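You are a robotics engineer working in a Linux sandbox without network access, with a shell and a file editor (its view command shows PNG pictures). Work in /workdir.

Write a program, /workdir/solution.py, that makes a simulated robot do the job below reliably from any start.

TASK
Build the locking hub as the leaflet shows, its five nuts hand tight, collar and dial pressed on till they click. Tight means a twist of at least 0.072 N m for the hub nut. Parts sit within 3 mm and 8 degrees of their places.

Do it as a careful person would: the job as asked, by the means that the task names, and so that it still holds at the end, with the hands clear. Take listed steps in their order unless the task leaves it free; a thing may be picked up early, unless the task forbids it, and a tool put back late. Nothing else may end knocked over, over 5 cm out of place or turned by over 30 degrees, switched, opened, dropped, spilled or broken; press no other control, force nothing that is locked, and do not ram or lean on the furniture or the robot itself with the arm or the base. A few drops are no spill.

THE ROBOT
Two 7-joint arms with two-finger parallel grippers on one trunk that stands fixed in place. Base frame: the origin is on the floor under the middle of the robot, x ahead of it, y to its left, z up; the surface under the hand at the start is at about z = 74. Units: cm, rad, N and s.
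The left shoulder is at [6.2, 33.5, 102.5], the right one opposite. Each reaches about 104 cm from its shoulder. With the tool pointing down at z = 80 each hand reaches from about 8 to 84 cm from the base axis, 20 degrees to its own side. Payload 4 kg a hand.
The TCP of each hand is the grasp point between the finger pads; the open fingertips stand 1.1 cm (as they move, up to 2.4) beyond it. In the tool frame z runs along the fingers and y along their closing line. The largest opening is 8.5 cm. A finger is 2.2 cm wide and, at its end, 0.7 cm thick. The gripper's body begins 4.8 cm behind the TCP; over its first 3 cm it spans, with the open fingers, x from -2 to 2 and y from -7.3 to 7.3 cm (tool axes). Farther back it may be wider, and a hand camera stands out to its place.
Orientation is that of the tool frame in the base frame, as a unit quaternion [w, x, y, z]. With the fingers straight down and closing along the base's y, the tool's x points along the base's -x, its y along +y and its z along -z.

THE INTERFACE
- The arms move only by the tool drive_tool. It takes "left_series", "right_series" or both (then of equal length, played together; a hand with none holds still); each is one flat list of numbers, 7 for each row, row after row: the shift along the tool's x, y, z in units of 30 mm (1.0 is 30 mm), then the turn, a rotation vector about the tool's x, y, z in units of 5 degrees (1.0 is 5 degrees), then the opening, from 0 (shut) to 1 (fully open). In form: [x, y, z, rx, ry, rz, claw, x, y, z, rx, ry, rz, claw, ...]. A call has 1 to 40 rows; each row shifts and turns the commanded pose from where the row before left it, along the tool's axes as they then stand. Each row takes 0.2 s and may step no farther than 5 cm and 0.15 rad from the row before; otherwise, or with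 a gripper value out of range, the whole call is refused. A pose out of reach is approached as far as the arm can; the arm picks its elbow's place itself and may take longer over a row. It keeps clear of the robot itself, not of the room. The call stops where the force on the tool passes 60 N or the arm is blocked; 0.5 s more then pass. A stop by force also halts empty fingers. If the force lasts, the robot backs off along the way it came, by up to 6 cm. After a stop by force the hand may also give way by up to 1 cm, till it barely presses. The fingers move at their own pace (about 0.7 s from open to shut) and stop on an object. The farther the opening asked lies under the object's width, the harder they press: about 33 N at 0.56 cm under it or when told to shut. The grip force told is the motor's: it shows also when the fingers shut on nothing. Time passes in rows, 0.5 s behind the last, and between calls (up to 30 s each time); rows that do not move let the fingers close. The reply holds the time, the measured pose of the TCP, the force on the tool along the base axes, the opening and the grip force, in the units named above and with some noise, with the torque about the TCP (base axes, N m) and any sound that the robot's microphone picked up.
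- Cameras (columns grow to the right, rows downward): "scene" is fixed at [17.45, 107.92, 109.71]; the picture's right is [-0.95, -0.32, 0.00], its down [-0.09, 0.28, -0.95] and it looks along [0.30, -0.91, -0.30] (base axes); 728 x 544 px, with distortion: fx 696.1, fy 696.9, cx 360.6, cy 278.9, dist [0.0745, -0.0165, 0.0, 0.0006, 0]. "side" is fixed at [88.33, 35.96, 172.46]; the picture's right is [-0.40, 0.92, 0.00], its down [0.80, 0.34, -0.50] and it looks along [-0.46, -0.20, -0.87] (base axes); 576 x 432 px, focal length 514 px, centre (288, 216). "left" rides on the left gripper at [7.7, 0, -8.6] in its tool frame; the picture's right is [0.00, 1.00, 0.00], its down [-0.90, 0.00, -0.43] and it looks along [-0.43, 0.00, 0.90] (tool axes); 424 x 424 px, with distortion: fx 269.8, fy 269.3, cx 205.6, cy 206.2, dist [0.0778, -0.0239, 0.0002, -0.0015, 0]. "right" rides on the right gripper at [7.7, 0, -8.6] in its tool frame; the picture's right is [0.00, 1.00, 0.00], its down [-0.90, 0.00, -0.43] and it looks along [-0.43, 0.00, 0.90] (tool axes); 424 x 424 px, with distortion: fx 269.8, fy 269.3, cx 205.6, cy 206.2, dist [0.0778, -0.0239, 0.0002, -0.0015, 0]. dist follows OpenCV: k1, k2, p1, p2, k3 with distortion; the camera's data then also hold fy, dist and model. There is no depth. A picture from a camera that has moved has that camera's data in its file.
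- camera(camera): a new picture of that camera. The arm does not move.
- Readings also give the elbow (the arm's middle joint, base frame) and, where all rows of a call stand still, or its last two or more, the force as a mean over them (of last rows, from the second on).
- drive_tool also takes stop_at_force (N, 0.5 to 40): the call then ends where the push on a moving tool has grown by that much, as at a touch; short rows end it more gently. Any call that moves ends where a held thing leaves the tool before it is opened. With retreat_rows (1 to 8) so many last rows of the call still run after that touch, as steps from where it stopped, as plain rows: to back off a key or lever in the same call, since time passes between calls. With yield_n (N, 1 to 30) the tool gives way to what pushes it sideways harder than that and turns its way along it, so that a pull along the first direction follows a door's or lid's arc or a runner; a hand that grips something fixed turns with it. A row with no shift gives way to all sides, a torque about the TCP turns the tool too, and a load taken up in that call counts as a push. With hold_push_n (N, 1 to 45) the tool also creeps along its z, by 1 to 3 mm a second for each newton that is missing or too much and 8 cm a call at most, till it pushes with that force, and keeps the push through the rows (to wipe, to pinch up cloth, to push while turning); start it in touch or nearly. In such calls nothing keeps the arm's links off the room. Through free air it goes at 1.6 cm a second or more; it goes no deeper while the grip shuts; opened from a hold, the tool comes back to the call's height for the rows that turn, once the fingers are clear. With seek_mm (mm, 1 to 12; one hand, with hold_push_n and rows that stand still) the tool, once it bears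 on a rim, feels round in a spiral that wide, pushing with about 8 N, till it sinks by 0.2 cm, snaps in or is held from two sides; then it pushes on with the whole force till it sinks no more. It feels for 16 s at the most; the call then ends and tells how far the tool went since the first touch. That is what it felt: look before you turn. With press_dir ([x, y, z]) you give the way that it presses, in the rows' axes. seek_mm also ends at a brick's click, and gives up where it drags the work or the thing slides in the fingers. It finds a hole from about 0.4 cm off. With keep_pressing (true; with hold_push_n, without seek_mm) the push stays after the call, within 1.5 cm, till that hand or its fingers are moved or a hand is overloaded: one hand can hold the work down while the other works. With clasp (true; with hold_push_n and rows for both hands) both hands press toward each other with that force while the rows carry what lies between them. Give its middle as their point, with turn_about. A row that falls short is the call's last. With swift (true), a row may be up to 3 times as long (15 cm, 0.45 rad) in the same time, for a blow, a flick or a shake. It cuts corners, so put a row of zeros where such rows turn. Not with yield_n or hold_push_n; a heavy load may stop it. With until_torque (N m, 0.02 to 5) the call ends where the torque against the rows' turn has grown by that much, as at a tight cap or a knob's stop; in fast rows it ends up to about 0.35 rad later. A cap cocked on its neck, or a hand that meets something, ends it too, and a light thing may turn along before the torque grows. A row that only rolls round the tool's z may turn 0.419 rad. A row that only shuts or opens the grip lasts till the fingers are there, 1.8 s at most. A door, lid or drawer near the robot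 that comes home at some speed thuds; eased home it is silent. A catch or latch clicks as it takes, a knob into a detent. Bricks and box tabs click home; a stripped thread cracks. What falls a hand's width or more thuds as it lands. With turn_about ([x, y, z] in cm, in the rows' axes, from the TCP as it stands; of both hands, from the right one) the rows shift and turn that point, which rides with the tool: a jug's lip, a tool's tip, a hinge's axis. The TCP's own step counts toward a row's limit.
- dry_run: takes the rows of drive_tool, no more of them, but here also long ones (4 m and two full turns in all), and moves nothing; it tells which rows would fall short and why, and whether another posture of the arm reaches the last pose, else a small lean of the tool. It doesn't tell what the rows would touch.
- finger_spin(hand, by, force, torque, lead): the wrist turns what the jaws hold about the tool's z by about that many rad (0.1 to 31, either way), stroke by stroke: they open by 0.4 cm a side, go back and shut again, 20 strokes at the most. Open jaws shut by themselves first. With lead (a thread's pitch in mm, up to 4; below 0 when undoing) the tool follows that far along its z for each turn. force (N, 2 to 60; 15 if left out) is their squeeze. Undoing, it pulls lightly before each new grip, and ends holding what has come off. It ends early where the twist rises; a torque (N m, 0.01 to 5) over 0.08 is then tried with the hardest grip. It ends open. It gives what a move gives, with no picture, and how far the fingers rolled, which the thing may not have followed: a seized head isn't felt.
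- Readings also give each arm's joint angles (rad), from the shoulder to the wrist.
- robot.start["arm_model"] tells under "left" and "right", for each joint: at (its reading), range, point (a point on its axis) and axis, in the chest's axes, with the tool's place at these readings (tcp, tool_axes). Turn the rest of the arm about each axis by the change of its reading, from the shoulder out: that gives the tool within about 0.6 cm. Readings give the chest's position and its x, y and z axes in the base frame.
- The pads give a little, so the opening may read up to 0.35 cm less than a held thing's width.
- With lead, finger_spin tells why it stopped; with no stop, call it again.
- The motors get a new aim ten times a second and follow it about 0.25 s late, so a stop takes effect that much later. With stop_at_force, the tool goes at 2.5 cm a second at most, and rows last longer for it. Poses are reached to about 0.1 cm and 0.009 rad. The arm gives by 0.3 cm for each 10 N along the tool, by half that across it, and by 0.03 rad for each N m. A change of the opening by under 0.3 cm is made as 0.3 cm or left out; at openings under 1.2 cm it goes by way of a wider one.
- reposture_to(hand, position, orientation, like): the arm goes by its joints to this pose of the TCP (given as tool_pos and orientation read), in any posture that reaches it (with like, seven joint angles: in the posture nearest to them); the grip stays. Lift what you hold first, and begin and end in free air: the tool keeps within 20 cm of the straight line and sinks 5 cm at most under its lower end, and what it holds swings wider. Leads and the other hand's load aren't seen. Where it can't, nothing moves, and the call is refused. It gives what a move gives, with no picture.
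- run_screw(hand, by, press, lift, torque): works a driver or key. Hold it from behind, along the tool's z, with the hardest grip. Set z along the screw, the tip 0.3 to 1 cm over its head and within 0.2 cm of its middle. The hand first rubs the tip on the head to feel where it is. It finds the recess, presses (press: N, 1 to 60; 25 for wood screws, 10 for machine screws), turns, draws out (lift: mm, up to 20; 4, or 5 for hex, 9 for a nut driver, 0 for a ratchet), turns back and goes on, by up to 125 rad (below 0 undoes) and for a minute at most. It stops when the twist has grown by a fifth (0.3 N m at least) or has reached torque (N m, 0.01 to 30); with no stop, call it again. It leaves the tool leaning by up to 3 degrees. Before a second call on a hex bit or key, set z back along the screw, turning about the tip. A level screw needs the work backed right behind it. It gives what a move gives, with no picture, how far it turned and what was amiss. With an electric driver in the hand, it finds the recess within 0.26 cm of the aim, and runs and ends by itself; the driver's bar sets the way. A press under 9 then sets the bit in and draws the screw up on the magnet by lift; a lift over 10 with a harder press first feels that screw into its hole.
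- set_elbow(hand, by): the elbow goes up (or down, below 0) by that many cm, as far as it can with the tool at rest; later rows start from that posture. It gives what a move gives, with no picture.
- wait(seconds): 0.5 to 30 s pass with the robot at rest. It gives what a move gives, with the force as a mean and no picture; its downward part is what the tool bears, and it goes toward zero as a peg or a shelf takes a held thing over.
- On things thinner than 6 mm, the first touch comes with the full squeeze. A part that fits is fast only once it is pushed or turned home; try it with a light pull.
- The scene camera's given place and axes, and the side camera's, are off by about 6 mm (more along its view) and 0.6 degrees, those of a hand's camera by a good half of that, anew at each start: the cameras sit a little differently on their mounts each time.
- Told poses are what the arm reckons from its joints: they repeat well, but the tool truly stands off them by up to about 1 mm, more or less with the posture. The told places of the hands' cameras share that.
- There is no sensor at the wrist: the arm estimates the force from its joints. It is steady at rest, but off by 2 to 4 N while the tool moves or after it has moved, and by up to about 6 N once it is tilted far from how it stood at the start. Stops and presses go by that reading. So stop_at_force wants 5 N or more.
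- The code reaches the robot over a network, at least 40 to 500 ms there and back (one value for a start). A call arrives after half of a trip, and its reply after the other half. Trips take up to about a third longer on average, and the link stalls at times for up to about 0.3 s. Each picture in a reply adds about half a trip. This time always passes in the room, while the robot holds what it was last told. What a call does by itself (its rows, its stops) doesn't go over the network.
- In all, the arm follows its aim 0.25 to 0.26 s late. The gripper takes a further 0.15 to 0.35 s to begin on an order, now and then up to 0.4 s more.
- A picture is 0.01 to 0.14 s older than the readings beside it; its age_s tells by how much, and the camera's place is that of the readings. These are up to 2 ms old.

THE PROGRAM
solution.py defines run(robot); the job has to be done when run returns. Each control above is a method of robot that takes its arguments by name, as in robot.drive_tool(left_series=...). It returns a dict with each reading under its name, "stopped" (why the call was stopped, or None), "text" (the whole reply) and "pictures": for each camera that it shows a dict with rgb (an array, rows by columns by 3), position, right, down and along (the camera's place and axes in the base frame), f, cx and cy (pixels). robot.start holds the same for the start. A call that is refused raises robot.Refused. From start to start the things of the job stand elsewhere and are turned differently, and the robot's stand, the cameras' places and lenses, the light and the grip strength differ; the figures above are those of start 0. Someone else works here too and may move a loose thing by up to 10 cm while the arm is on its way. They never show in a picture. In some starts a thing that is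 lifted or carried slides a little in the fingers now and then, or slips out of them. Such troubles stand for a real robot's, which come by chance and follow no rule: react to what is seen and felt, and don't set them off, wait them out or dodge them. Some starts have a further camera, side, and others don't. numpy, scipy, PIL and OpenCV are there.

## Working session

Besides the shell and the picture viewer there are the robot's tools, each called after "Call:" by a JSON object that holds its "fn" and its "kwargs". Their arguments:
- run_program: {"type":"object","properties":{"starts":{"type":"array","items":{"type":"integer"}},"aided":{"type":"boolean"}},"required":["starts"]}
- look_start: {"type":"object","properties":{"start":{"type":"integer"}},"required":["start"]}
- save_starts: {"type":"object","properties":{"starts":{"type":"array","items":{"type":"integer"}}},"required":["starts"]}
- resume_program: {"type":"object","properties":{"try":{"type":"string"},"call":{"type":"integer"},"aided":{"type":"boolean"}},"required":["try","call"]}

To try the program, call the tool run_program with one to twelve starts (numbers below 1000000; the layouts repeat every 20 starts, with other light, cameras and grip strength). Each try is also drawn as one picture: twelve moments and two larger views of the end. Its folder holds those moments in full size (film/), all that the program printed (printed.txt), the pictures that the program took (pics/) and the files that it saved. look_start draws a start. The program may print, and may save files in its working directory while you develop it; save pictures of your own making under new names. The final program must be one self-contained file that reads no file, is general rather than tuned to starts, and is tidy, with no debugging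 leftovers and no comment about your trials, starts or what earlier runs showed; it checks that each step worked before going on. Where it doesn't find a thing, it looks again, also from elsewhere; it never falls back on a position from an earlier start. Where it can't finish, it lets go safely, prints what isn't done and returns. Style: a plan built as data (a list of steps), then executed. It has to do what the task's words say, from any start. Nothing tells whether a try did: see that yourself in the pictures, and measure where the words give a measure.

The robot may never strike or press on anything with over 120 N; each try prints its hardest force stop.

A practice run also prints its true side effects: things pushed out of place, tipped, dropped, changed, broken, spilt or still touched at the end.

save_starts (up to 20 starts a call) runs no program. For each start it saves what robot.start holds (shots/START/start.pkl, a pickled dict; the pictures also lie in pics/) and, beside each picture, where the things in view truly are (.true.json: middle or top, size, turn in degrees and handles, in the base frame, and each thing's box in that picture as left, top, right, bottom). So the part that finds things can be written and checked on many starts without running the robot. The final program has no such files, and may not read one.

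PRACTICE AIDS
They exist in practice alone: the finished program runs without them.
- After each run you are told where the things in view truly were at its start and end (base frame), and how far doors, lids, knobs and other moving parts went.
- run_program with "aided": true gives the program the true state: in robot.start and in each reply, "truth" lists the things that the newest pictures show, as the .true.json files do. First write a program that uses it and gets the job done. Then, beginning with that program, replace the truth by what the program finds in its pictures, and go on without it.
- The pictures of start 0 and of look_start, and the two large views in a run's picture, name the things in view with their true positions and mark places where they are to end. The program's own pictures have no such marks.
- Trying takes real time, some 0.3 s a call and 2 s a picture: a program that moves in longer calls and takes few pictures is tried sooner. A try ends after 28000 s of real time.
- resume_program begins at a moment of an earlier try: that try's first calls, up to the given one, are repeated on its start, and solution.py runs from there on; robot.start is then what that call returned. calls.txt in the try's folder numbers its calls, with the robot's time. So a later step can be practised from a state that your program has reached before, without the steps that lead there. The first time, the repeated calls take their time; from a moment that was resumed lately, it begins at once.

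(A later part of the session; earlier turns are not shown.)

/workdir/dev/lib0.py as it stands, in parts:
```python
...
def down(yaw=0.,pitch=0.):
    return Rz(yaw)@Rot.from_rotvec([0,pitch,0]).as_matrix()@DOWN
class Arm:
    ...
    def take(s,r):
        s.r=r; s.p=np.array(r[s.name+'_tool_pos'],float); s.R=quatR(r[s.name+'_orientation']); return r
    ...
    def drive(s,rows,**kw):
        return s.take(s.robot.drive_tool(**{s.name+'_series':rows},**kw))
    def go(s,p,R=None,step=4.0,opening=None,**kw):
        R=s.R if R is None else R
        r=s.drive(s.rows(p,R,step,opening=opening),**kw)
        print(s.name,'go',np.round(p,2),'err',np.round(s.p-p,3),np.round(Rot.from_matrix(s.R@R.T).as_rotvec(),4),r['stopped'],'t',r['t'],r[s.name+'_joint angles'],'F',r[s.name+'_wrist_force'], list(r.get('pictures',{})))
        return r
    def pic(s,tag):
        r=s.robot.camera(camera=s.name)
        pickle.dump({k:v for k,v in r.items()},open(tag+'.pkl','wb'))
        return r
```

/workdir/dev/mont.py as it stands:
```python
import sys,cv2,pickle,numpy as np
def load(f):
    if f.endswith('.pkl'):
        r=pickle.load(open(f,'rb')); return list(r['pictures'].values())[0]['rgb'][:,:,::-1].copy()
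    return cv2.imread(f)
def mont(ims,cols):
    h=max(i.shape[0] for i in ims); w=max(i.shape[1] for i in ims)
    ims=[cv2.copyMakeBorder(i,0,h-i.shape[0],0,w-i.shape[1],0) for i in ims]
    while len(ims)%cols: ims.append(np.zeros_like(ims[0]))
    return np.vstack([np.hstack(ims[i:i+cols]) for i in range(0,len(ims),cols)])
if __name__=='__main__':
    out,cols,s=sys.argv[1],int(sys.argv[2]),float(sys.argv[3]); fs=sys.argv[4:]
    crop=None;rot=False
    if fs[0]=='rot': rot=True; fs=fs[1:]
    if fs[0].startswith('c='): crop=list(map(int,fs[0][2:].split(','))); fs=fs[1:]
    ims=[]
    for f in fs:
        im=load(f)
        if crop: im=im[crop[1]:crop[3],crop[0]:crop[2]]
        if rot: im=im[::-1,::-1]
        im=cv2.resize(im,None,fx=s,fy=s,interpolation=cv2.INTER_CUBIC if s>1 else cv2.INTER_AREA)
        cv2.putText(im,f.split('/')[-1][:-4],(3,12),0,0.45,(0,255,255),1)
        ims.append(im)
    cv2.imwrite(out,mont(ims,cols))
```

Call:
{"fn": "run_program", "kwargs": {"starts": [0]}}

```text
start 0: the program ran to its end; ended at 18 s after 17 calls; force stops 0; side effects: none; picture: runs/003_start0/film.png
truly, at the start (base frame, cm): thrust washer middle [55.1, -16.9, 77.2], turned -63.0 degrees; drive gear middle [60.9, 12.1, 75.2], turned -173.0 degrees; clutch ring middle [34.4, 37.8, 74.7], turned 159.0 degrees; hub body middle [55.7, 35.8, 75.7], turned 162.0 degrees; hub cover middle [39.7, 52.8, 74.6], turned 25.0 degrees; stud spacer middle [45.6, -11.2, 77.2], turned -63.0 degrees; stud spacer middle [47.8, -15.6, 77.2], turned -63.0 degrees; stud spacer middle [50.1, -20.1, 77.2], turned -63.0 degrees; stud spacer middle [50.6, -7.3, 77.2], turned -63.0 degrees; stud spacer middle [52.5, -11.2, 77.2], turned -63.0 degrees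; retaining collar middle [40.3, 23.1, 74.4], turned -145.0 degrees; hub nut middle [38.3, -2.9, 74.6], turned 174.0 degrees; hub nut middle [26.9, -15.3, 74.6], turned 177.0 degrees; hub nut middle [62.5, -8.1, 74.6], turned 95.0 degrees; hub nut middle [38.0, 16.8, 74.6], turned -98.0 degrees; hub nut middle [51.8, -29.3, 74.6], turned 157.0 degrees
truly, at the end (base frame, cm): thrust washer middle [55.1, -16.9, 77.2], turned -63.0 degrees; drive gear middle [60.9, 12.1, 75.2], turned -173.0 degrees; clutch ring middle [34.4, 37.8, 74.7], turned 159.0 degrees; hub body middle [55.7, 35.8, 75.7], turned 162.0 degrees; hub cover middle [39.7, 52.8, 74.6], turned 25.0 degrees; stud spacer middle [45.6, -11.2, 77.2], turned -63.0 degrees; stud spacer middle [47.8, -15.6, 77.2], turned -63.0 degrees; stud spacer middle [50.1, -20.1, 77.2], turned -63.0 degrees; stud spacer middle [50.6, -7.3, 77.2], turned -63.0 degrees; stud spacer middle [52.5, -11.2, 77.2], turned -63.0 degrees; retaining collar middle [40.3, 23.1, 74.4], turned -145.0 degrees; hub nut middle [38.3, -2.9, 74.6], turned 174.0 degrees; hub nut middle [26.9, -15.3, 74.6], turned 177.0 degrees; hub nut middle [62.5, -8.1, 74.6], turned 95.0 degrees; hub nut middle [38.0, 16.8, 74.6], turned -98.0 degrees; hub nut middle [51.8, -29.3, 74.6], turned 157.0 degrees
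[-0.85409504  0.09908316  0.510592  ]
[[-0.50719047  0.11523668  0.85409504]
 [ 0.05883893  0.99333806 -0.09908316]
 [-0.85982313 -0.         -0.510592  ]]
left go [ 55   3 104] err [-0.02 -0.04  0.02] [-0.0036  0.0021  0.0006] None t 2.8 [0.808, 0.323, -0.077, 2.047, 1.73, 0.661, 0.934] F [-1.2, 2.6, 0.7] []
left go [68.08  1.26 93.99] err [ 0.094 -0.002 -0.019] [ 0.0023 -0.0045  0.0019] None t 4.4 [0.644, 0.696, -0.051, 1.799, 2.1, 0.595, 0.675] F [-1.8, 1.5, 0.5] []
left go [71.49  0.87 87.95] err [-0.002  0.034  0.094] [ 0.0009 -0.0027 -0.0036] None t 5.4 [0.586, 0.855, -0.079, 1.717, 2.246, 0.627, 0.564] F [0.2, 1.7, 0.9] []
left go [73.26 10.8  89.15] err [-0.072  0.074  0.004] [-0.0024  0.0047 -0.0011] None t 6.8 [0.339, 0.789, -0.143, 1.843, 2.541, 0.606, 0.429] F [-1.2, 0.4, 1.2] []
left go [73.26 10.8  89.15] err [ 0.048 -0.076 -0.076] [ 0.0006 -0.0027  0.0008] None t 7.6 [0.344, 0.794, -0.141, 1.841, 2.539, 0.616, 0.431] F [-1.6, 0.0, -0.5] []
left go [73.96 20.77 88.22] err [ 0.048 -0.066  0.044] [ 0.0006 -0.0027  0.0008] None t 9.7 [0.061, 0.794, -0.227, 1.93, 2.848, 0.644, 0.325] F [-1.6, 2.4, -1.6] []
left go [73.96 20.77 88.22] err [-0.112  0.104 -0.036] [-0.0016  0.0064  0.0015] None t 11.2 [0.056, 0.789, -0.23, 1.932, 2.85, 0.632, 0.323] F [-1.0, 2.7, -1.2] []
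left go [78.01 10.23 97.04] err [-0.002  0.014  0.004] [ 0.0054 -0.0012 -0.0035] None t 12.7 [0.456, 0.698, 0.077, 1.642, 2.316, 0.297, 0.621] F [-0.5, 1.8, -0.4] []
left go [78.01 10.23 97.04] err [ 0.018 -0.026 -0.046] [-0.0021  0.002   0.006 ] None t 13.5 [0.469, 0.7, 0.098, 1.641, 2.321, 0.286, 0.593] F [-1.5, 0.9, -0.3] []
left go [76.76  0.3  97.04] err [-0.002  0.134  0.004] [ 0.0019 -0.0027 -0.0054] None t 15.6 [0.859, 0.794, 0.475, 1.518, 1.876, 0.154, 0.773] F [-1.3, 0.9, -0.8] []
left go [76.76  0.3  97.04] err [-0.042 -0.186  0.014] [-0.0017  0.0047  0.0016] None t 17.2 [0.908, 0.813, 0.553, 1.506, 1.765, 0.108, 0.836] F [-1.1, 0.2, -2.0] []
left go [ 69.93   1.09 101.12] err [-0.089  0.002 -0.021] [ 0.0033 -0.0046  0.0001] None t 18.3 [1.012, 0.634, 0.548, 1.707, 1.778, 0.199, 0.86] F [-1.7, 1.5, 0.1] []
```

```bash
cd /workdir/runs/003_start0; python3 ../../dev/mont.py ../../dev/a.png 2 2.4 rot c=50,0,370,300 leaf0.pkl leaf1.pkl leaf2.pkl leaf3.pkl
```

```text
(no output)
```

View /workdir/dev/a.png

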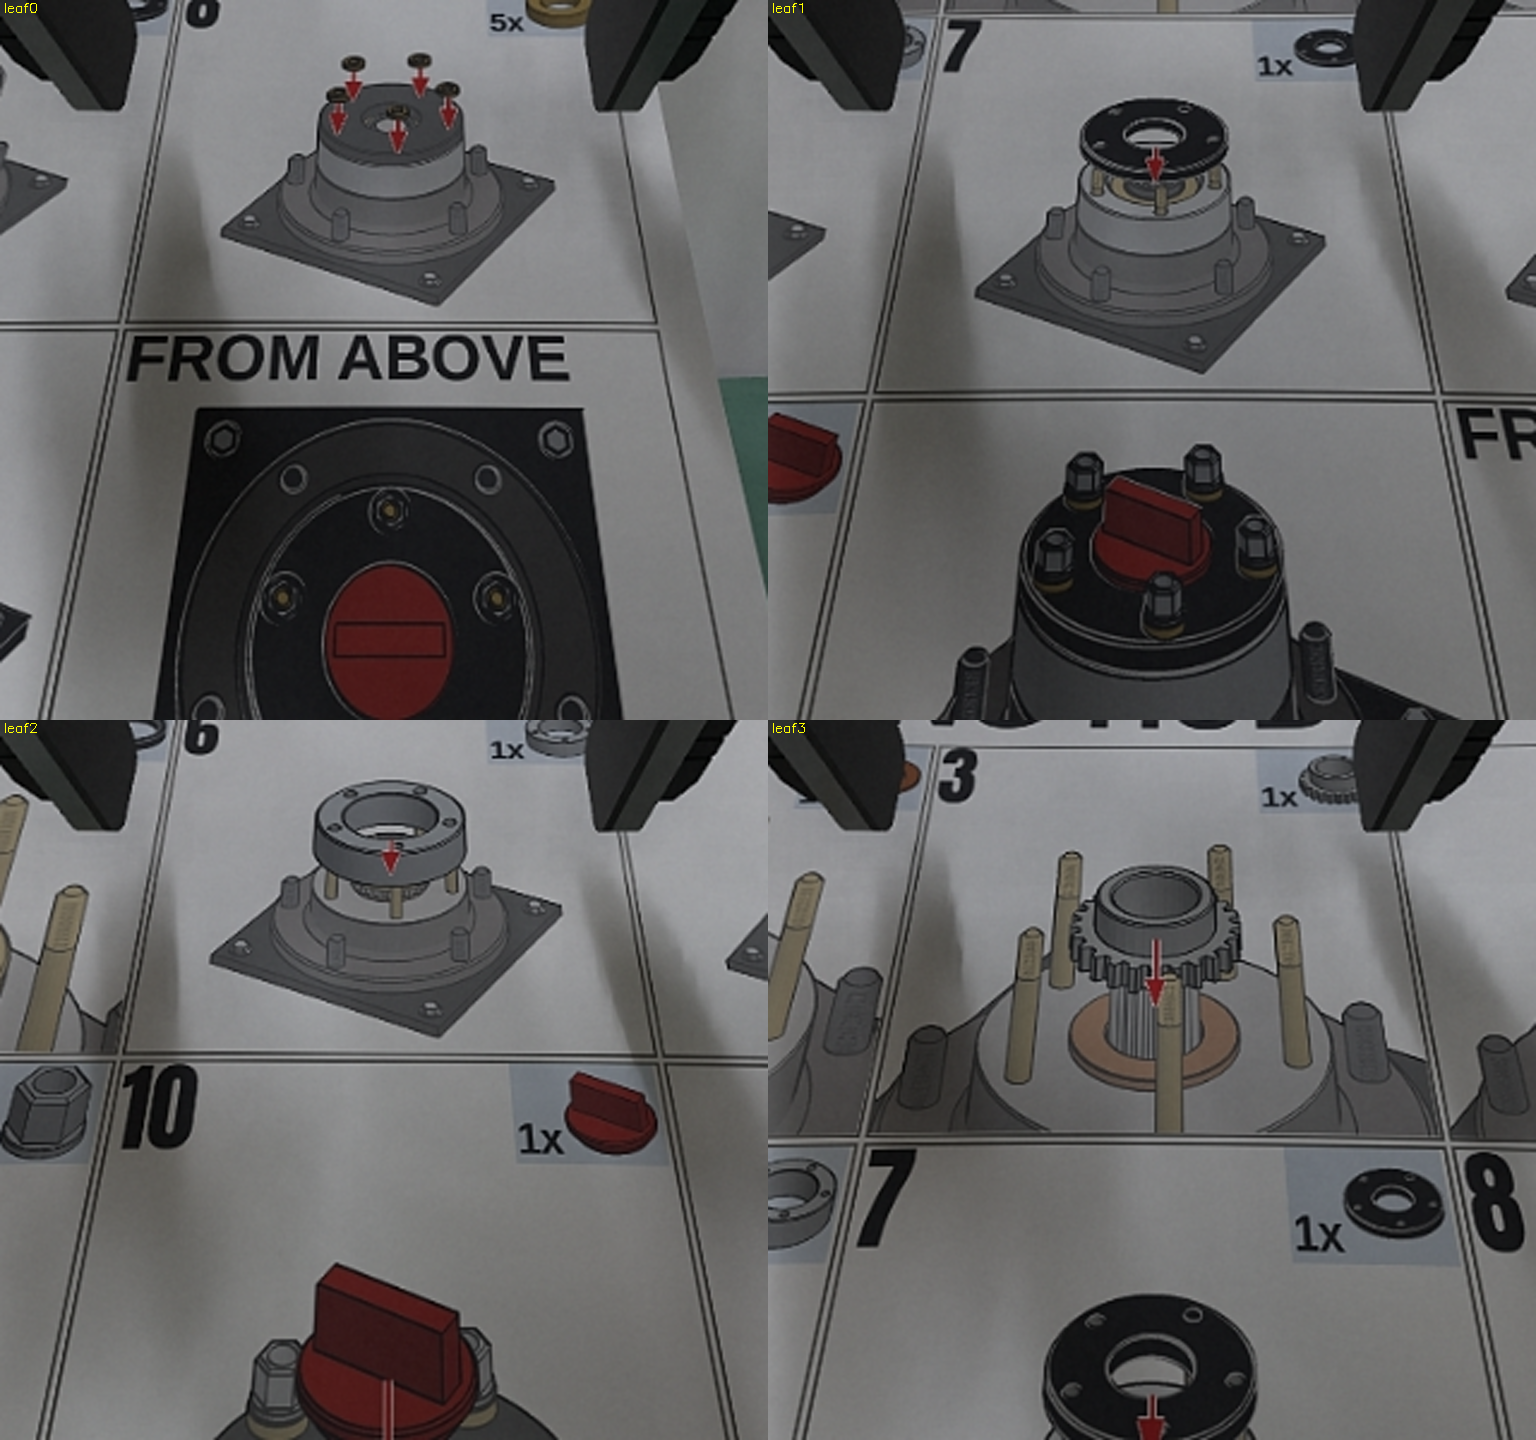

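```bash
cd /workdir; cat > dev/e3.py <<'E'
def run(robot):
    L=Arm(robot,'left')
    def show(tag,r):
        print(tag,r['t'],r['left_tool_pos'],r['left_orientation'],r['left_wrist_force'],r['left_finger_gap'],r['left_grip_force'],r['stopped'])
    L.go([55,24,95],down(0.3)); L.go([50,25,85],down(0))
    for i in range(3): show('wait',L.take(robot.wait(seconds=0.5)))
    for i in range(3): show('zero',L.drive([0,0,0,0,0,0,1]))
    for i in range(5): show('y+.02',L.drive([0,.02/3,0,0,0,0,1]))
    for i in range(5): show('y-.05',L.drive([0,-.05/3,0,0,0,0,1]))
    for i in range(3): show('y+.1',L.drive([0,.1/3,0,0,0,0,1]))
    for i in range(3): show('x+.1',L.drive([.1/3,0,0,0,0,0,1]))
    for i in range(2):
        show('z+1',L.drive([0,0,1/3,0,0,0,1]))
        show('z-1',L.drive([0,0,-1/3,0,0,0,1]))
    for i in range(2):
        show('z+1 slow',L.drive([0,0,.2/3,0,0,0,1]*5))
        show('z-1 slow',L.drive([0,0,-.2/3,0,0,0,1]*5))
    for i in range(3): show('rz.1',L.drive([0,0,0,0,0,.1,1]))
    for i in range(3): show('rx.1',L.drive([0,0,0,0.1,0,0,1]))
    r=L.pic('p'); print(r['pictures']['left']['position'],r['pictures']['left']['along'])
    L.go([47,28,82],down(1.57))
    for g in [8.5,6.4,5.2,3.8,1.7,0]:
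        show('open %s'%g,L.drive([0,0,0,0,0,0,g/8.5])); L.open=g/8.5
        L.pic('g%d'%(g*10))
    L.go([47,26.5,78],down(0))
    for g in [0,1.7,3.8,5.2,6.4]:
        show('open %s'%g,L.drive([0,0,0,0,0,0,g/8.5])); L.open=g/8.5
        L.go([47.5,26,77.0],down(1.57))
        r=L.drive([0,0,.05/3,0,0,0,L.open]*30,stop_at_force=6); show('touch',r)
        if g==0: print(r['text'])
        show('wait',L.take(robot.wait(seconds=0.5)))
        L.go([47.5,26,78],down(1.57))
    L.go([47.5,26,95])
E
cat dev/lib0.py dev/e3.py > solution.py
```

```text
(no output)
```

Call:
{"fn": "run_program", "kwargs": {"starts": [0], "aided": true}}

```text
start 0: the program ran to its end; ended at 98 s after 79 calls; force stops 0; side effects: none; picture: runs/004_start0/film.png
truly, at the start (base frame, cm): thrust washer middle [55.1, -16.9, 77.2], turned -63.0 degrees; drive gear middle [60.9, 12.1, 75.2], turned -173.0 degrees; clutch ring middle [34.4, 37.8, 74.7], turned 159.0 degrees; hub body middle [55.7, 35.8, 75.7], turned 162.0 degrees; hub cover middle [39.7, 52.8, 74.6], turned 25.0 degrees; stud spacer middle [45.6, -11.2, 77.2], turned -63.0 degrees; stud spacer middle [47.8, -15.6, 77.2], turned -63.0 degrees; stud spacer middle [50.1, -20.1, 77.2], turned -63.0 degrees; stud spacer middle [50.6, -7.3, 77.2], turned -63.0 degrees; stud spacer middle [52.5, -11.2, 77.2], turned -63.0 degrees; retaining collar middle [40.3, 23.1, 74.4], turned -145.0 degrees; hub nut middle [38.3, -2.9, 74.6], turned 174.0 degrees; hub nut middle [26.9, -15.3, 74.6], turned 177.0 degrees; hub nut middle [62.5, -8.1, 74.6], turned 95.0 degrees; hub nut middle [38.0, 16.8, 74.6], turned -98.0 degrees; hub nut middle [51.8, -29.3, 74.6], turned 157.0 degrees
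truly, at the end (base frame, cm): thrust washer middle [55.1, -16.9, 77.2], turned -63.0 degrees; drive gear middle [60.9, 12.1, 75.2], turned -173.0 degrees; clutch ring middle [34.4, 37.8, 74.7], turned 159.0 degrees; hub body middle [55.7, 35.8, 75.7], turned 162.0 degrees; hub cover middle [39.7, 52.8, 74.6], turned 25.0 degrees; stud spacer middle [45.6, -11.2, 77.2], turned -63.0 degrees; stud spacer middle [47.8, -15.6, 77.2], turned -63.0 degrees; stud spacer middle [50.1, -20.1, 77.2], turned -63.0 degrees; stud spacer middle [50.6, -7.3, 77.2], turned -63.0 degrees; stud spacer middle [52.5, -11.2, 77.2], turned -63.0 degrees; retaining collar middle [40.3, 23.1, 74.4], turned -145.0 degrees; hub nut middle [38.3, -2.9, 74.6], turned 174.0 degrees; hub nut middle [26.9, -15.3, 74.6], turned 177.0 degrees; hub nut middle [62.5, -8.1, 74.6], turned 95.0 degrees; hub nut middle [38.0, 16.8, 74.6], turned -98.0 degrees; hub nut middle [51.8, -29.3, 74.6], turned 157.0 degrees
2, 76.45] [-0.001, -0.707, 0.707, -0.001] [-2.0, -0.8, 0.3] 1.68 0.1 None
left go [47.5 26.  78. ] err [ 0.03 -0.05 -0.04] [ 0.0057 -0.0057  0.0008] None t 67.9 [0.269, 0.656, 0.14, 1.944, -0.148, 0.546, 1.539] F [-1.7, 0.9, -0.9] []
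open 3.8 69.1 [47.55, 25.98, 77.98] [0.004, -0.707, 0.707, 0.0] [-1.6, 0.8, -0.9] 3.81 0.1 None
left go [47.5 26.  77. ] err [ 0.02 -0.04  0.  ] [0.0042 0.0014 0.0008] None t 69.9 [0.258, 0.681, 0.129, 1.941, -0.152, 0.532, 1.545] F [-2.2, -0.2, 0.4] []
touch 74.8 [47.48, 25.98, 76.28] [0.001, -0.707, 0.707, 0.003] [-1.5, -1.1, 1.5] 3.81 0.0 stopped in row 21 (left hand): the force on the tool changed by as much as was asked; the commanded pose now lies on the row's line, as far along as the tool got
wait 75.9 [47.49, 25.98, 76.28] [0.001, -0.707, 0.707, 0.003] [-1.4, -1.0, 1.4] 3.81 0.0 None
left go [47.5 26.  78. ] err [-0.04  0.07 -0.02] [-0.0028  0.      0.0008] None t 76.7 [0.244, 0.656, 0.12, 1.943, -0.147, 0.55, 1.548] F [-1.0, 0.7, -0.5] []
open 5.2 77.8 [47.48, 26.04, 77.98] [0.001, 0.707, -0.707, 0.001] [-1.5, 0.5, 0.4] 5.2 0.0 None
left go [47.5 26.  77. ] err [ 0.02 -0.08 -0.02] [-0.0028  0.      0.0008] None t 78.6 [0.243, 0.681, 0.113, 1.943, -0.15, 0.527, 1.546] F [-1.5, 0.0, 0.6] []
touch 84.4 [47.51, 25.93, 76.08] [0.001, 0.707, -0.707, 0.001] [-0.6, -0.3, 0.7] 5.2 0.1 stopped in row 26 (left hand): the force on the tool changed by as much as was asked; the commanded pose now lies on the row's line, as far along as the tool got
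wait 85.5 [47.52, 25.93, 76.08] [0.001, 0.707, -0.707, 0.001] [-0.7, -0.2, 0.7] 5.2 0.2 None
left go [47.5 26.  78. ] err [-0.02  0.07  0.  ] [-0.0028  0.      0.0008] None t 86.2 [0.237, 0.656, 0.113, 1.943, -0.14, 0.55, 1.539] F [-2.9, 0.7, 1.3] []
open 6.4 87.4 [47.5, 26.07, 78.0] [0.001, 0.707, -0.707, 0.001] [-2.9, 0.7, 1.2] 6.4 0.0 None
left go [47.5 26.  77. ] err [ 0.01 -0.07  0.02] [0.0042 0.0014 0.0022] None t 88.2 [0.25, 0.679, 0.117, 1.941, -0.136, 0.529, 1.529] F [-3.8, -0.7, 1.6] []
touch 94.8 [47.49, 25.93, 75.77] [-0.001, 0.708, -0.706, -0.001] [-3.3, -0.1, 6.9] 6.43 1.5 None
wait 95.9 [47.49, 25.93, 75.77] [-0.001, 0.708, -0.706, -0.001] [-3.3, -0.1, 6.9] 6.43 1.9 None
left go [47.5 26.  78. ] err [-0.04  0.04 -0.32] [ 0.0028 -0.     -0.0063] None t 96.7 [0.239, 0.663, 0.108, 1.943, -0.126, 0.543, 1.532] F [-1.4, -0.4, -0.8] []
left go [47.5 26.  95. ] err [0.01 0.05 0.09] [0. 0. 0.] None t 98.4 [0.279, 0.361, 0.155, 1.738, -0.061, 1.047, 1.475] F [-2.1, -1.8, -0.4] []
```

```bash
cd /workdir; cat runs/004_start0/printed.txt
```

```text
left go [55 24 95] err [ 0.03 -0.05 -0.05] [ 0.0014  0.0043 -0.0029] None t 1.8 [0.007, 0.552, -0.278, 1.454, 0.155, 1.162, 2.536] F [-2.5, -1.2, 0.4] []
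left go [50 25 85] err [-0.01  0.01  0.09] [ 0.002 -0.008  0.004] None t 3.0 [-0.031, 0.583, -0.311, 1.791, 0.243, 0.798, 2.738] F [-2.1, 0.8, 1.0] []
wait 4.1 [49.99, 25.01, 85.09] [0.004, -0.004, 1.0, 0.001] [-2.2, 0.9, 0.5] 8.51 0.0 None
wait 5.1 [49.99, 25.01, 85.09] [0.004, -0.004, 1.0, 0.001] [-2.1, 1.0, 0.4] 8.51 0.1 None
wait 6.2 [49.99, 25.01, 85.09] [0.004, -0.004, 1.0, 0.001] [-2.2, 1.0, 0.5] 8.51 0.2 None
zero 7.0 [49.99, 25.01, 85.09] [0.004, -0.004, 1.0, 0.001] [-2.2, 0.9, 0.5] 8.51 0.1 None
zero 7.8 [49.99, 25.01, 85.09] [0.004, -0.004, 1.0, 0.001] [-2.2, 1.1, 0.5] 8.51 0.0 None
zero 8.6 [49.99, 25.01, 85.09] [0.004, -0.004, 1.0, 0.001] [-2.2, 1.0, 0.4] 8.51 0.1 None
y+.02 9.4 [49.99, 25.01, 85.09] [0.004, -0.004, 1.0, 0.001] [-2.2, 1.0, 0.5] 8.51 0.1 None
y+.02 10.2 [49.99, 25.01, 85.09] [0.004, -0.004, 1.0, 0.001] [-2.2, 1.0, 0.4] 8.51 0.0 None
y+.02 11.0 [49.99, 25.01, 85.09] [0.004, -0.004, 1.0, 0.001] [-2.2, 1.0, 0.4] 8.51 0.2 None
y+.02 11.8 [49.99, 25.01, 85.09] [0.004, -0.004, 1.0, 0.001] [-2.1, 1.1, 0.7] 8.51 0.1 None
y+.02 12.5 [49.96, 25.12, 85.07] [0.004, -0.004, 1.0, 0.001] [-2.6, 0.5, 1.3] 8.51 0.0 None
y-.05 13.3 [49.99, 25.02, 85.1] [0.004, -0.004, 1.0, 0.001] [-3.5, 0.0, 0.5] 8.51 0.1 None
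y-.05 14.1 [49.99, 25.03, 85.08] [0.004, -0.004, 1.0, 0.001] [-3.6, 0.1, 0.6] 8.51 0.1 None
y-.05 14.9 [50.01, 24.92, 85.1] [0.004, -0.004, 1.0, 0.001] [-3.1, 0.2, 0.3] 8.51 0.0 None
y-.05 15.7 [50.01, 24.93, 85.08] [0.004, -0.004, 1.0, 0.001] [-3.3, 0.2, 0.1] 8.51 0.0 None
y-.05 16.5 [50.01, 24.93, 85.09] [0.004, -0.004, 1.0, 0.001] [-3.2, 0.2, 0.3] 8.51 0.1 None
y+.1 17.2 [50.01, 24.93, 85.09] [0.004, -0.004, 1.0, 0.001] [-3.2, 0.2, 0.2] 8.51 0.1 None
y+.1 18.0 [49.97, 25.05, 85.08] [0.004, -0.004, 1.0, 0.001] [-2.6, 0.9, 0.3] 8.51 0.0 None
y+.1 18.8 [49.96, 25.12, 85.09] [0.004, -0.004, 1.0, 0.001] [-3.0, 0.7, 0.2] 8.51 0.1 None
x+.1 19.6 [49.96, 25.11, 85.1] [0.004, -0.004, 1.0, 0.001] [-3.0, 0.7, 0.2] 8.51 0.0 None
x+.1 20.4 [49.83, 25.19, 85.11] [0.004, -0.004, 1.0, 0.001] [-2.4, 0.6, -0.1] 8.51 0.0 None
x+.1 21.2 [49.73, 25.16, 85.1] [0.004, -0.004, 1.0, 0.001] [-2.4, 0.5, 0.2] 8.51 0.0 None
z+1 22.1 [49.65, 25.1, 84.05] [0.004, -0.004, 1.0, 0.001] [-1.2, -0.8, -0.4] 8.51 0.1 None
z-1 22.9 [49.74, 25.18, 85.08] [0.004, -0.004, 1.0, 0.001] [-0.8, -1.3, -0.4] 8.51 0.1 None
z+1 23.7 [49.7, 25.11, 84.03] [0.002, -0.003, 1.0, 0.001] [-1.5, -0.3, 0.3] 8.51 0.0 None
z-1 24.5 [49.68, 25.12, 85.12] [0.004, -0.004, 1.0, 0.001] [-1.4, 0.6, 0.6] 8.51 0.2 None
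z+1 slow 26.1 [49.67, 25.21, 84.1] [0.004, -0.004, 1.0, 0.001] [-0.4, -0.8, 1.4] 8.51 0.1 None
z-1 slow 27.7 [49.75, 25.11, 85.11] [0.004, -0.004, 1.0, 0.001] [-2.3, -0.1, 0.4] 8.51 0.0 None
z+1 slow 29.2 [49.67, 25.17, 84.01] [0.003, -0.003, 1.0, 0.001] [-1.1, 1.5, -1.1] 8.51 0.1 None
z-1 slow 30.8 [49.69, 25.12, 85.07] [0.003, -0.004, 1.0, 0.001] [-1.4, 1.2, -0.2] 8.51 0.0 None
rz.1 31.6 [49.69, 25.12, 85.07] [0.004, 0.002, 1.0, 0.001] [-2.0, 0.7, -0.2] 8.51 0.1 None
rz.1 32.4 [49.69, 25.13, 85.07] [0.004, 0.006, 1.0, 0.001] [-2.1, 1.0, 0.4] 8.51 0.1 None
rz.1 33.2 [49.69, 25.13, 85.07] [0.003, 0.01, 1.0, 0.001] [-2.5, 1.0, 0.6] 8.51 0.0 None
rx.1 34.0 [49.69, 25.15, 85.06] [0.001, 0.01, 1.0, -0.004] [-2.4, 0.9, 0.3] 8.51 0.0 None
rx.1 34.8 [49.7, 25.15, 85.05] [0.003, 0.011, 1.0, -0.009] [-2.9, 0.6, 0.5] 8.51 0.0 None
rx.1 35.5 [49.69, 25.14, 85.06] [0.004, 0.01, 1.0, -0.013] [-3.1, 0.6, -0.4] 8.51 0.1 None
[42.   25.47 93.59] [ 0.4376 -0.0322 -0.8986]
left go [47 28 82] err [-0.02  0.01  0.03] [-0.0014  0.0071  0.0036] None t 38.9 [0.188, 0.562, 0.103, 1.932, -0.094, 0.656, 1.541] F [-0.8, 2.4, 1.4] []
open 8.5 39.6 [46.99, 28.03, 82.06] [-0.003, -0.706, 0.708, 0.002] [-0.8, 2.5, 1.3] 8.51 0.0 None
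open 6.4 41.0 [46.99, 28.02, 82.06] [-0.003, -0.706, 0.708, 0.002] [-0.8, 2.5, 1.2] 6.43 0.1 None
open 5.2 42.3 [46.99, 28.02, 82.06] [-0.003, -0.706, 0.708, 0.002] [-0.8, 2.5, 1.3] 5.25 0.1 None
open 3.8 43.6 [46.99, 28.02, 82.06] [-0.003, -0.706, 0.708, 0.002] [-0.7, 2.4, 1.2] 3.84 0.1 None
open 1.7 45.1 [46.99, 28.02, 82.06] [-0.003, -0.706, 0.708, 0.002] [-0.8, 2.4, 1.3] 1.73 0.0 None
open 0 46.4 [46.99, 28.02, 82.06] [-0.003, -0.706, 0.708, 0.002] [-0.7, 2.4, 1.2] 0.0 23.7 None
left go [47.  26.5 78. ] err [ 0.03 -0.04 -0.03] [0.002 0.    0.   ] None t 49.8 [-0.047, 0.679, -0.295, 1.946, 0.351, 0.567, 2.658] F [-1.8, 1.3, 0.5] []
open 0 50.5 [47.04, 26.48, 77.99] [0.0, -0.001, 1.0, 0.002] [-1.8, 1.2, 0.5] 0.0 23.0 None
left go [47.5 26.  77. ] err [ 0.01 -0.04 -0.09] [-0.0042  0.0014 -0.0049] None t 53.7 [0.251, 0.682, 0.129, 1.944, -0.169, 0.527, 1.573] F [-1.7, -0.5, 0.8] []
touch 58.0 [47.48, 26.01, 76.42] [-0.002, -0.704, 0.71, -0.001] [-2.7, -0.9, 1.3] 0.0 23.9 stopped in row 18 (left hand): the force on the tool changed by as much as was asked; the commanded pose now lies on the row's line, as far along as the tool got
t: 58.0
left_tool_pos: [47.48, 26.01, 76.42]
left_orientation: [-0.002, -0.704, 0.71, -0.001]
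left_wrist_force: [-2.7, -0.9, 1.3]
left_ft_torque: [0.27, -0.4, 0.14]
left_finger_gap: 0.0
left_grip_force: 23.9
left_joint angles: [0.248, 0.693, 0.124, 1.948, -0.169, 0.513, 1.574]
left_elbow: [32.21, 26.88, 134.8]
right_tool_pos: [39.84, -22.98, 109.48]
right_orientation: [0.001, -0.001, 1.0, 0.0]
right_wrist_force: [1.2, -0.8, -0.6]
right_ft_torque: [0.05, 0.25, -0.08]
right_finger_gap: 8.51
right_grip_force: 0.1
right_joint angles: [-0.714, 0.319, -1.333, 1.573, 0.312, 1.492, 2.51]
right_elbow: [14.89, -42.0, 142.6]
left joints allow a turn about the tool's z of: [2.618, -5.585]
chest position: [0.01, -0.0, 102.49]
chest axes: [[1.0, 0.0, 0.0], [0.0, 1.0, 0.0], [0.0, 0.0, 1.0]]
stopped in row 18 (left hand): the force on the tool changed by as much as was asked; the commanded pose now lies on the row's line, as far along as the tool got
wait 59.0 [47.51, 26.01, 76.42] [-0.001, -0.704, 0.71, -0.001] [-2.1, -0.7, 0.6] 0.0 23.7 None
left go [47.5 26.  78. ] err [-0.02  0.    0.01] [-0.0028  0.      0.0008] None t 59.8 [0.253, 0.656, 0.133, 1.943, -0.162, 0.552, 1.56] F [-0.8, 0.4, -1.1] []
open 1.7 61.0 [47.48, 26.01, 77.98] [-0.001, -0.707, 0.707, -0.001] [-0.9, 0.3, -1.1] 1.68 0.0 None
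left go [47.5 26.  77. ] err [ 0.02  0.02 -0.03] [-0.0028  0.      0.0008] None t 61.8 [0.248, 0.681, 0.126, 1.944, -0.164, 0.527, 1.562] F [-2.4, 0.4, 0.2] []
touch 66.1 [47.49, 26.01, 76.45] [-0.001, -0.707, 0.707, -0.001] [-2.0, -0.8, 0.6] 1.68 0.1 stopped in row 18 (left hand): the force on the tool changed by as much as was asked; the commanded pose now lies on the row's line, as far along as the tool got
wait 67.2 [47.48, 26.02, 76.45] [-0.001, -0.707, 0.707, -0.001] [-2.0, -0.8, 0.3] 1.68 0.1 None
left go [47.5 26.  78. ] err [ 0.03 -0.05 -0.04] [ 0.0057 -0.0057  0.0008] None t 67.9 [0.269, 0.656, 0.14, 1.944, -0.148, 0.546, 1.539] F [-1.7, 0.9, -0.9] []
open 3.8 69.1 [47.55, 25.98, 77.98] [0.004, -0.707, 0.707, 0.0] [-1.6, 0.8, -0.9] 3.81 0.1 None
left go [47.5 26.  77. ] err [ 0.02 -0.04  0.  ] [0.0042 0.0014 0.0008] None t 69.9 [0.258, 0.681, 0.129, 1.941, -0.152, 0.532, 1.545] F [-2.2, -0.2, 0.4] []
touch 74.8 [47.48, 25.98, 76.28] [0.001, -0.707, 0.707, 0.003] [-1.5, -1.1, 1.5] 3.81 0.0 stopped in row 21 (left hand): the force on the tool changed by as much as was asked; the commanded pose now lies on the row's line, as far along as the tool got
wait 75.9 [47.49, 25.98, 76.28] [0.001, -0.707, 0.707, 0.003] [-1.4, -1.0, 1.4] 3.81 0.0 None
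left go [47.5 26.  78. ] err [-0.04  0.07 -0.02] [-0.0028  0.      0.0008] None t 76.7 [0.244, 0.656, 0.12, 1.943, -0.147, 0.55, 1.548] F [-1.0, 0.7, -0.5] []
open 5.2 77.8 [47.48, 26.04, 77.98] [0.001, 0.707, -0.707, 0.001] [-1.5, 0.5, 0.4] 5.2 0.0 None
left go [47.5 26.  77. ] err [ 0.02 -0.08 -0.02] [-0.0028  0.      0.0008] None t 78.6 [0.243, 0.681, 0.113, 1.943, -0.15, 0.527, 1.546] F [-1.5, 0.0, 0.6] []
touch 84.4 [47.51, 25.93, 76.08] [0.001, 0.707, -0.707, 0.001] [-0.6, -0.3, 0.7] 5.2 0.1 stopped in row 26 (left hand): the force on the tool changed by as much as was asked; the commanded pose now lies on the row's line, as far along as the tool got
wait 85.5 [47.52, 25.93, 76.08] [0.001, 0.707, -0.707, 0.001] [-0.7, -0.2, 0.7] 5.2 0.2 None
left go [47.5 26.  78. ] err [-0.02  0.07  0.  ] [-0.0028  0.      0.0008] None t 86.2 [0.237, 0.656, 0.113, 1.943, -0.14, 0.55, 1.539] F [-2.9, 0.7, 1.3] []
open 6.4 87.4 [47.5, 26.07, 78.0] [0.001, 0.707, -0.707, 0.001] [-2.9, 0.7, 1.2] 6.4 0.0 None
left go [47.5 26.  77. ] err [ 0.01 -0.07  0.02] [0.0042 0.0014 0.0022] None t 88.2 [0.25, 0.679, 0.117, 1.941, -0.136, 0.529, 1.529] F [-3.8, -0.7, 1.6] []
touch 94.8 [47.49, 25.93, 75.77] [-0.001, 0.708, -0.706, -0.001] [-3.3, -0.1, 6.9] 6.43 1.5 None
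wait 95.9 [47.49, 25.93, 75.77] [-0.001, 0.708, -0.706, -0.001] [-3.3, -0.1, 6.9] 6.43 1.9 None
left go [47.5 26.  78. ] err [-0.04  0.04 -0.32] [ 0.0028 -0.     -0.0063] None t 96.7 [0.239, 0.663, 0.108, 1.943, -0.126, 0.543, 1.532] F [-1.4, -0.4, -0.8] []
left go [47.5 26.  95. ] err [0.01 0.05 0.09] [0. 0. 0.] None t 98.4 [0.279, 0.361, 0.155, 1.738, -0.061, 1.047, 1.475] F [-2.1, -1.8, -0.4] []
```

```bash
cd /workdir; cat > dev/e4.py <<'E'
def run(robot):
    L=Arm(robot,'left'); R=Arm(robot,'right')
    pickle.dump(robot.start,open('start.pkl','wb'))
    R.go([56,-30,104],down()); R.pic('s0')
    L.go([56,5,104],down()); L.pic('s1')
    L.go([56,38,104],down()); L.pic('s2')
    L.go([34,38,104],down()); L.pic('s3')
    R.go([34,-30,104],down()); R.pic('s4')
    R.go([34,2,104],down()); R.pic('s5')
E
sed -i "s/^        print(s.name,'go'/        if r['stopped'] or np.linalg.norm(s.p-p)>0.3: print(s.name,'go'/" dev/lib0.py
cat dev/lib0.py dev/e4.py > solution.py
```

```text
(no output)
```

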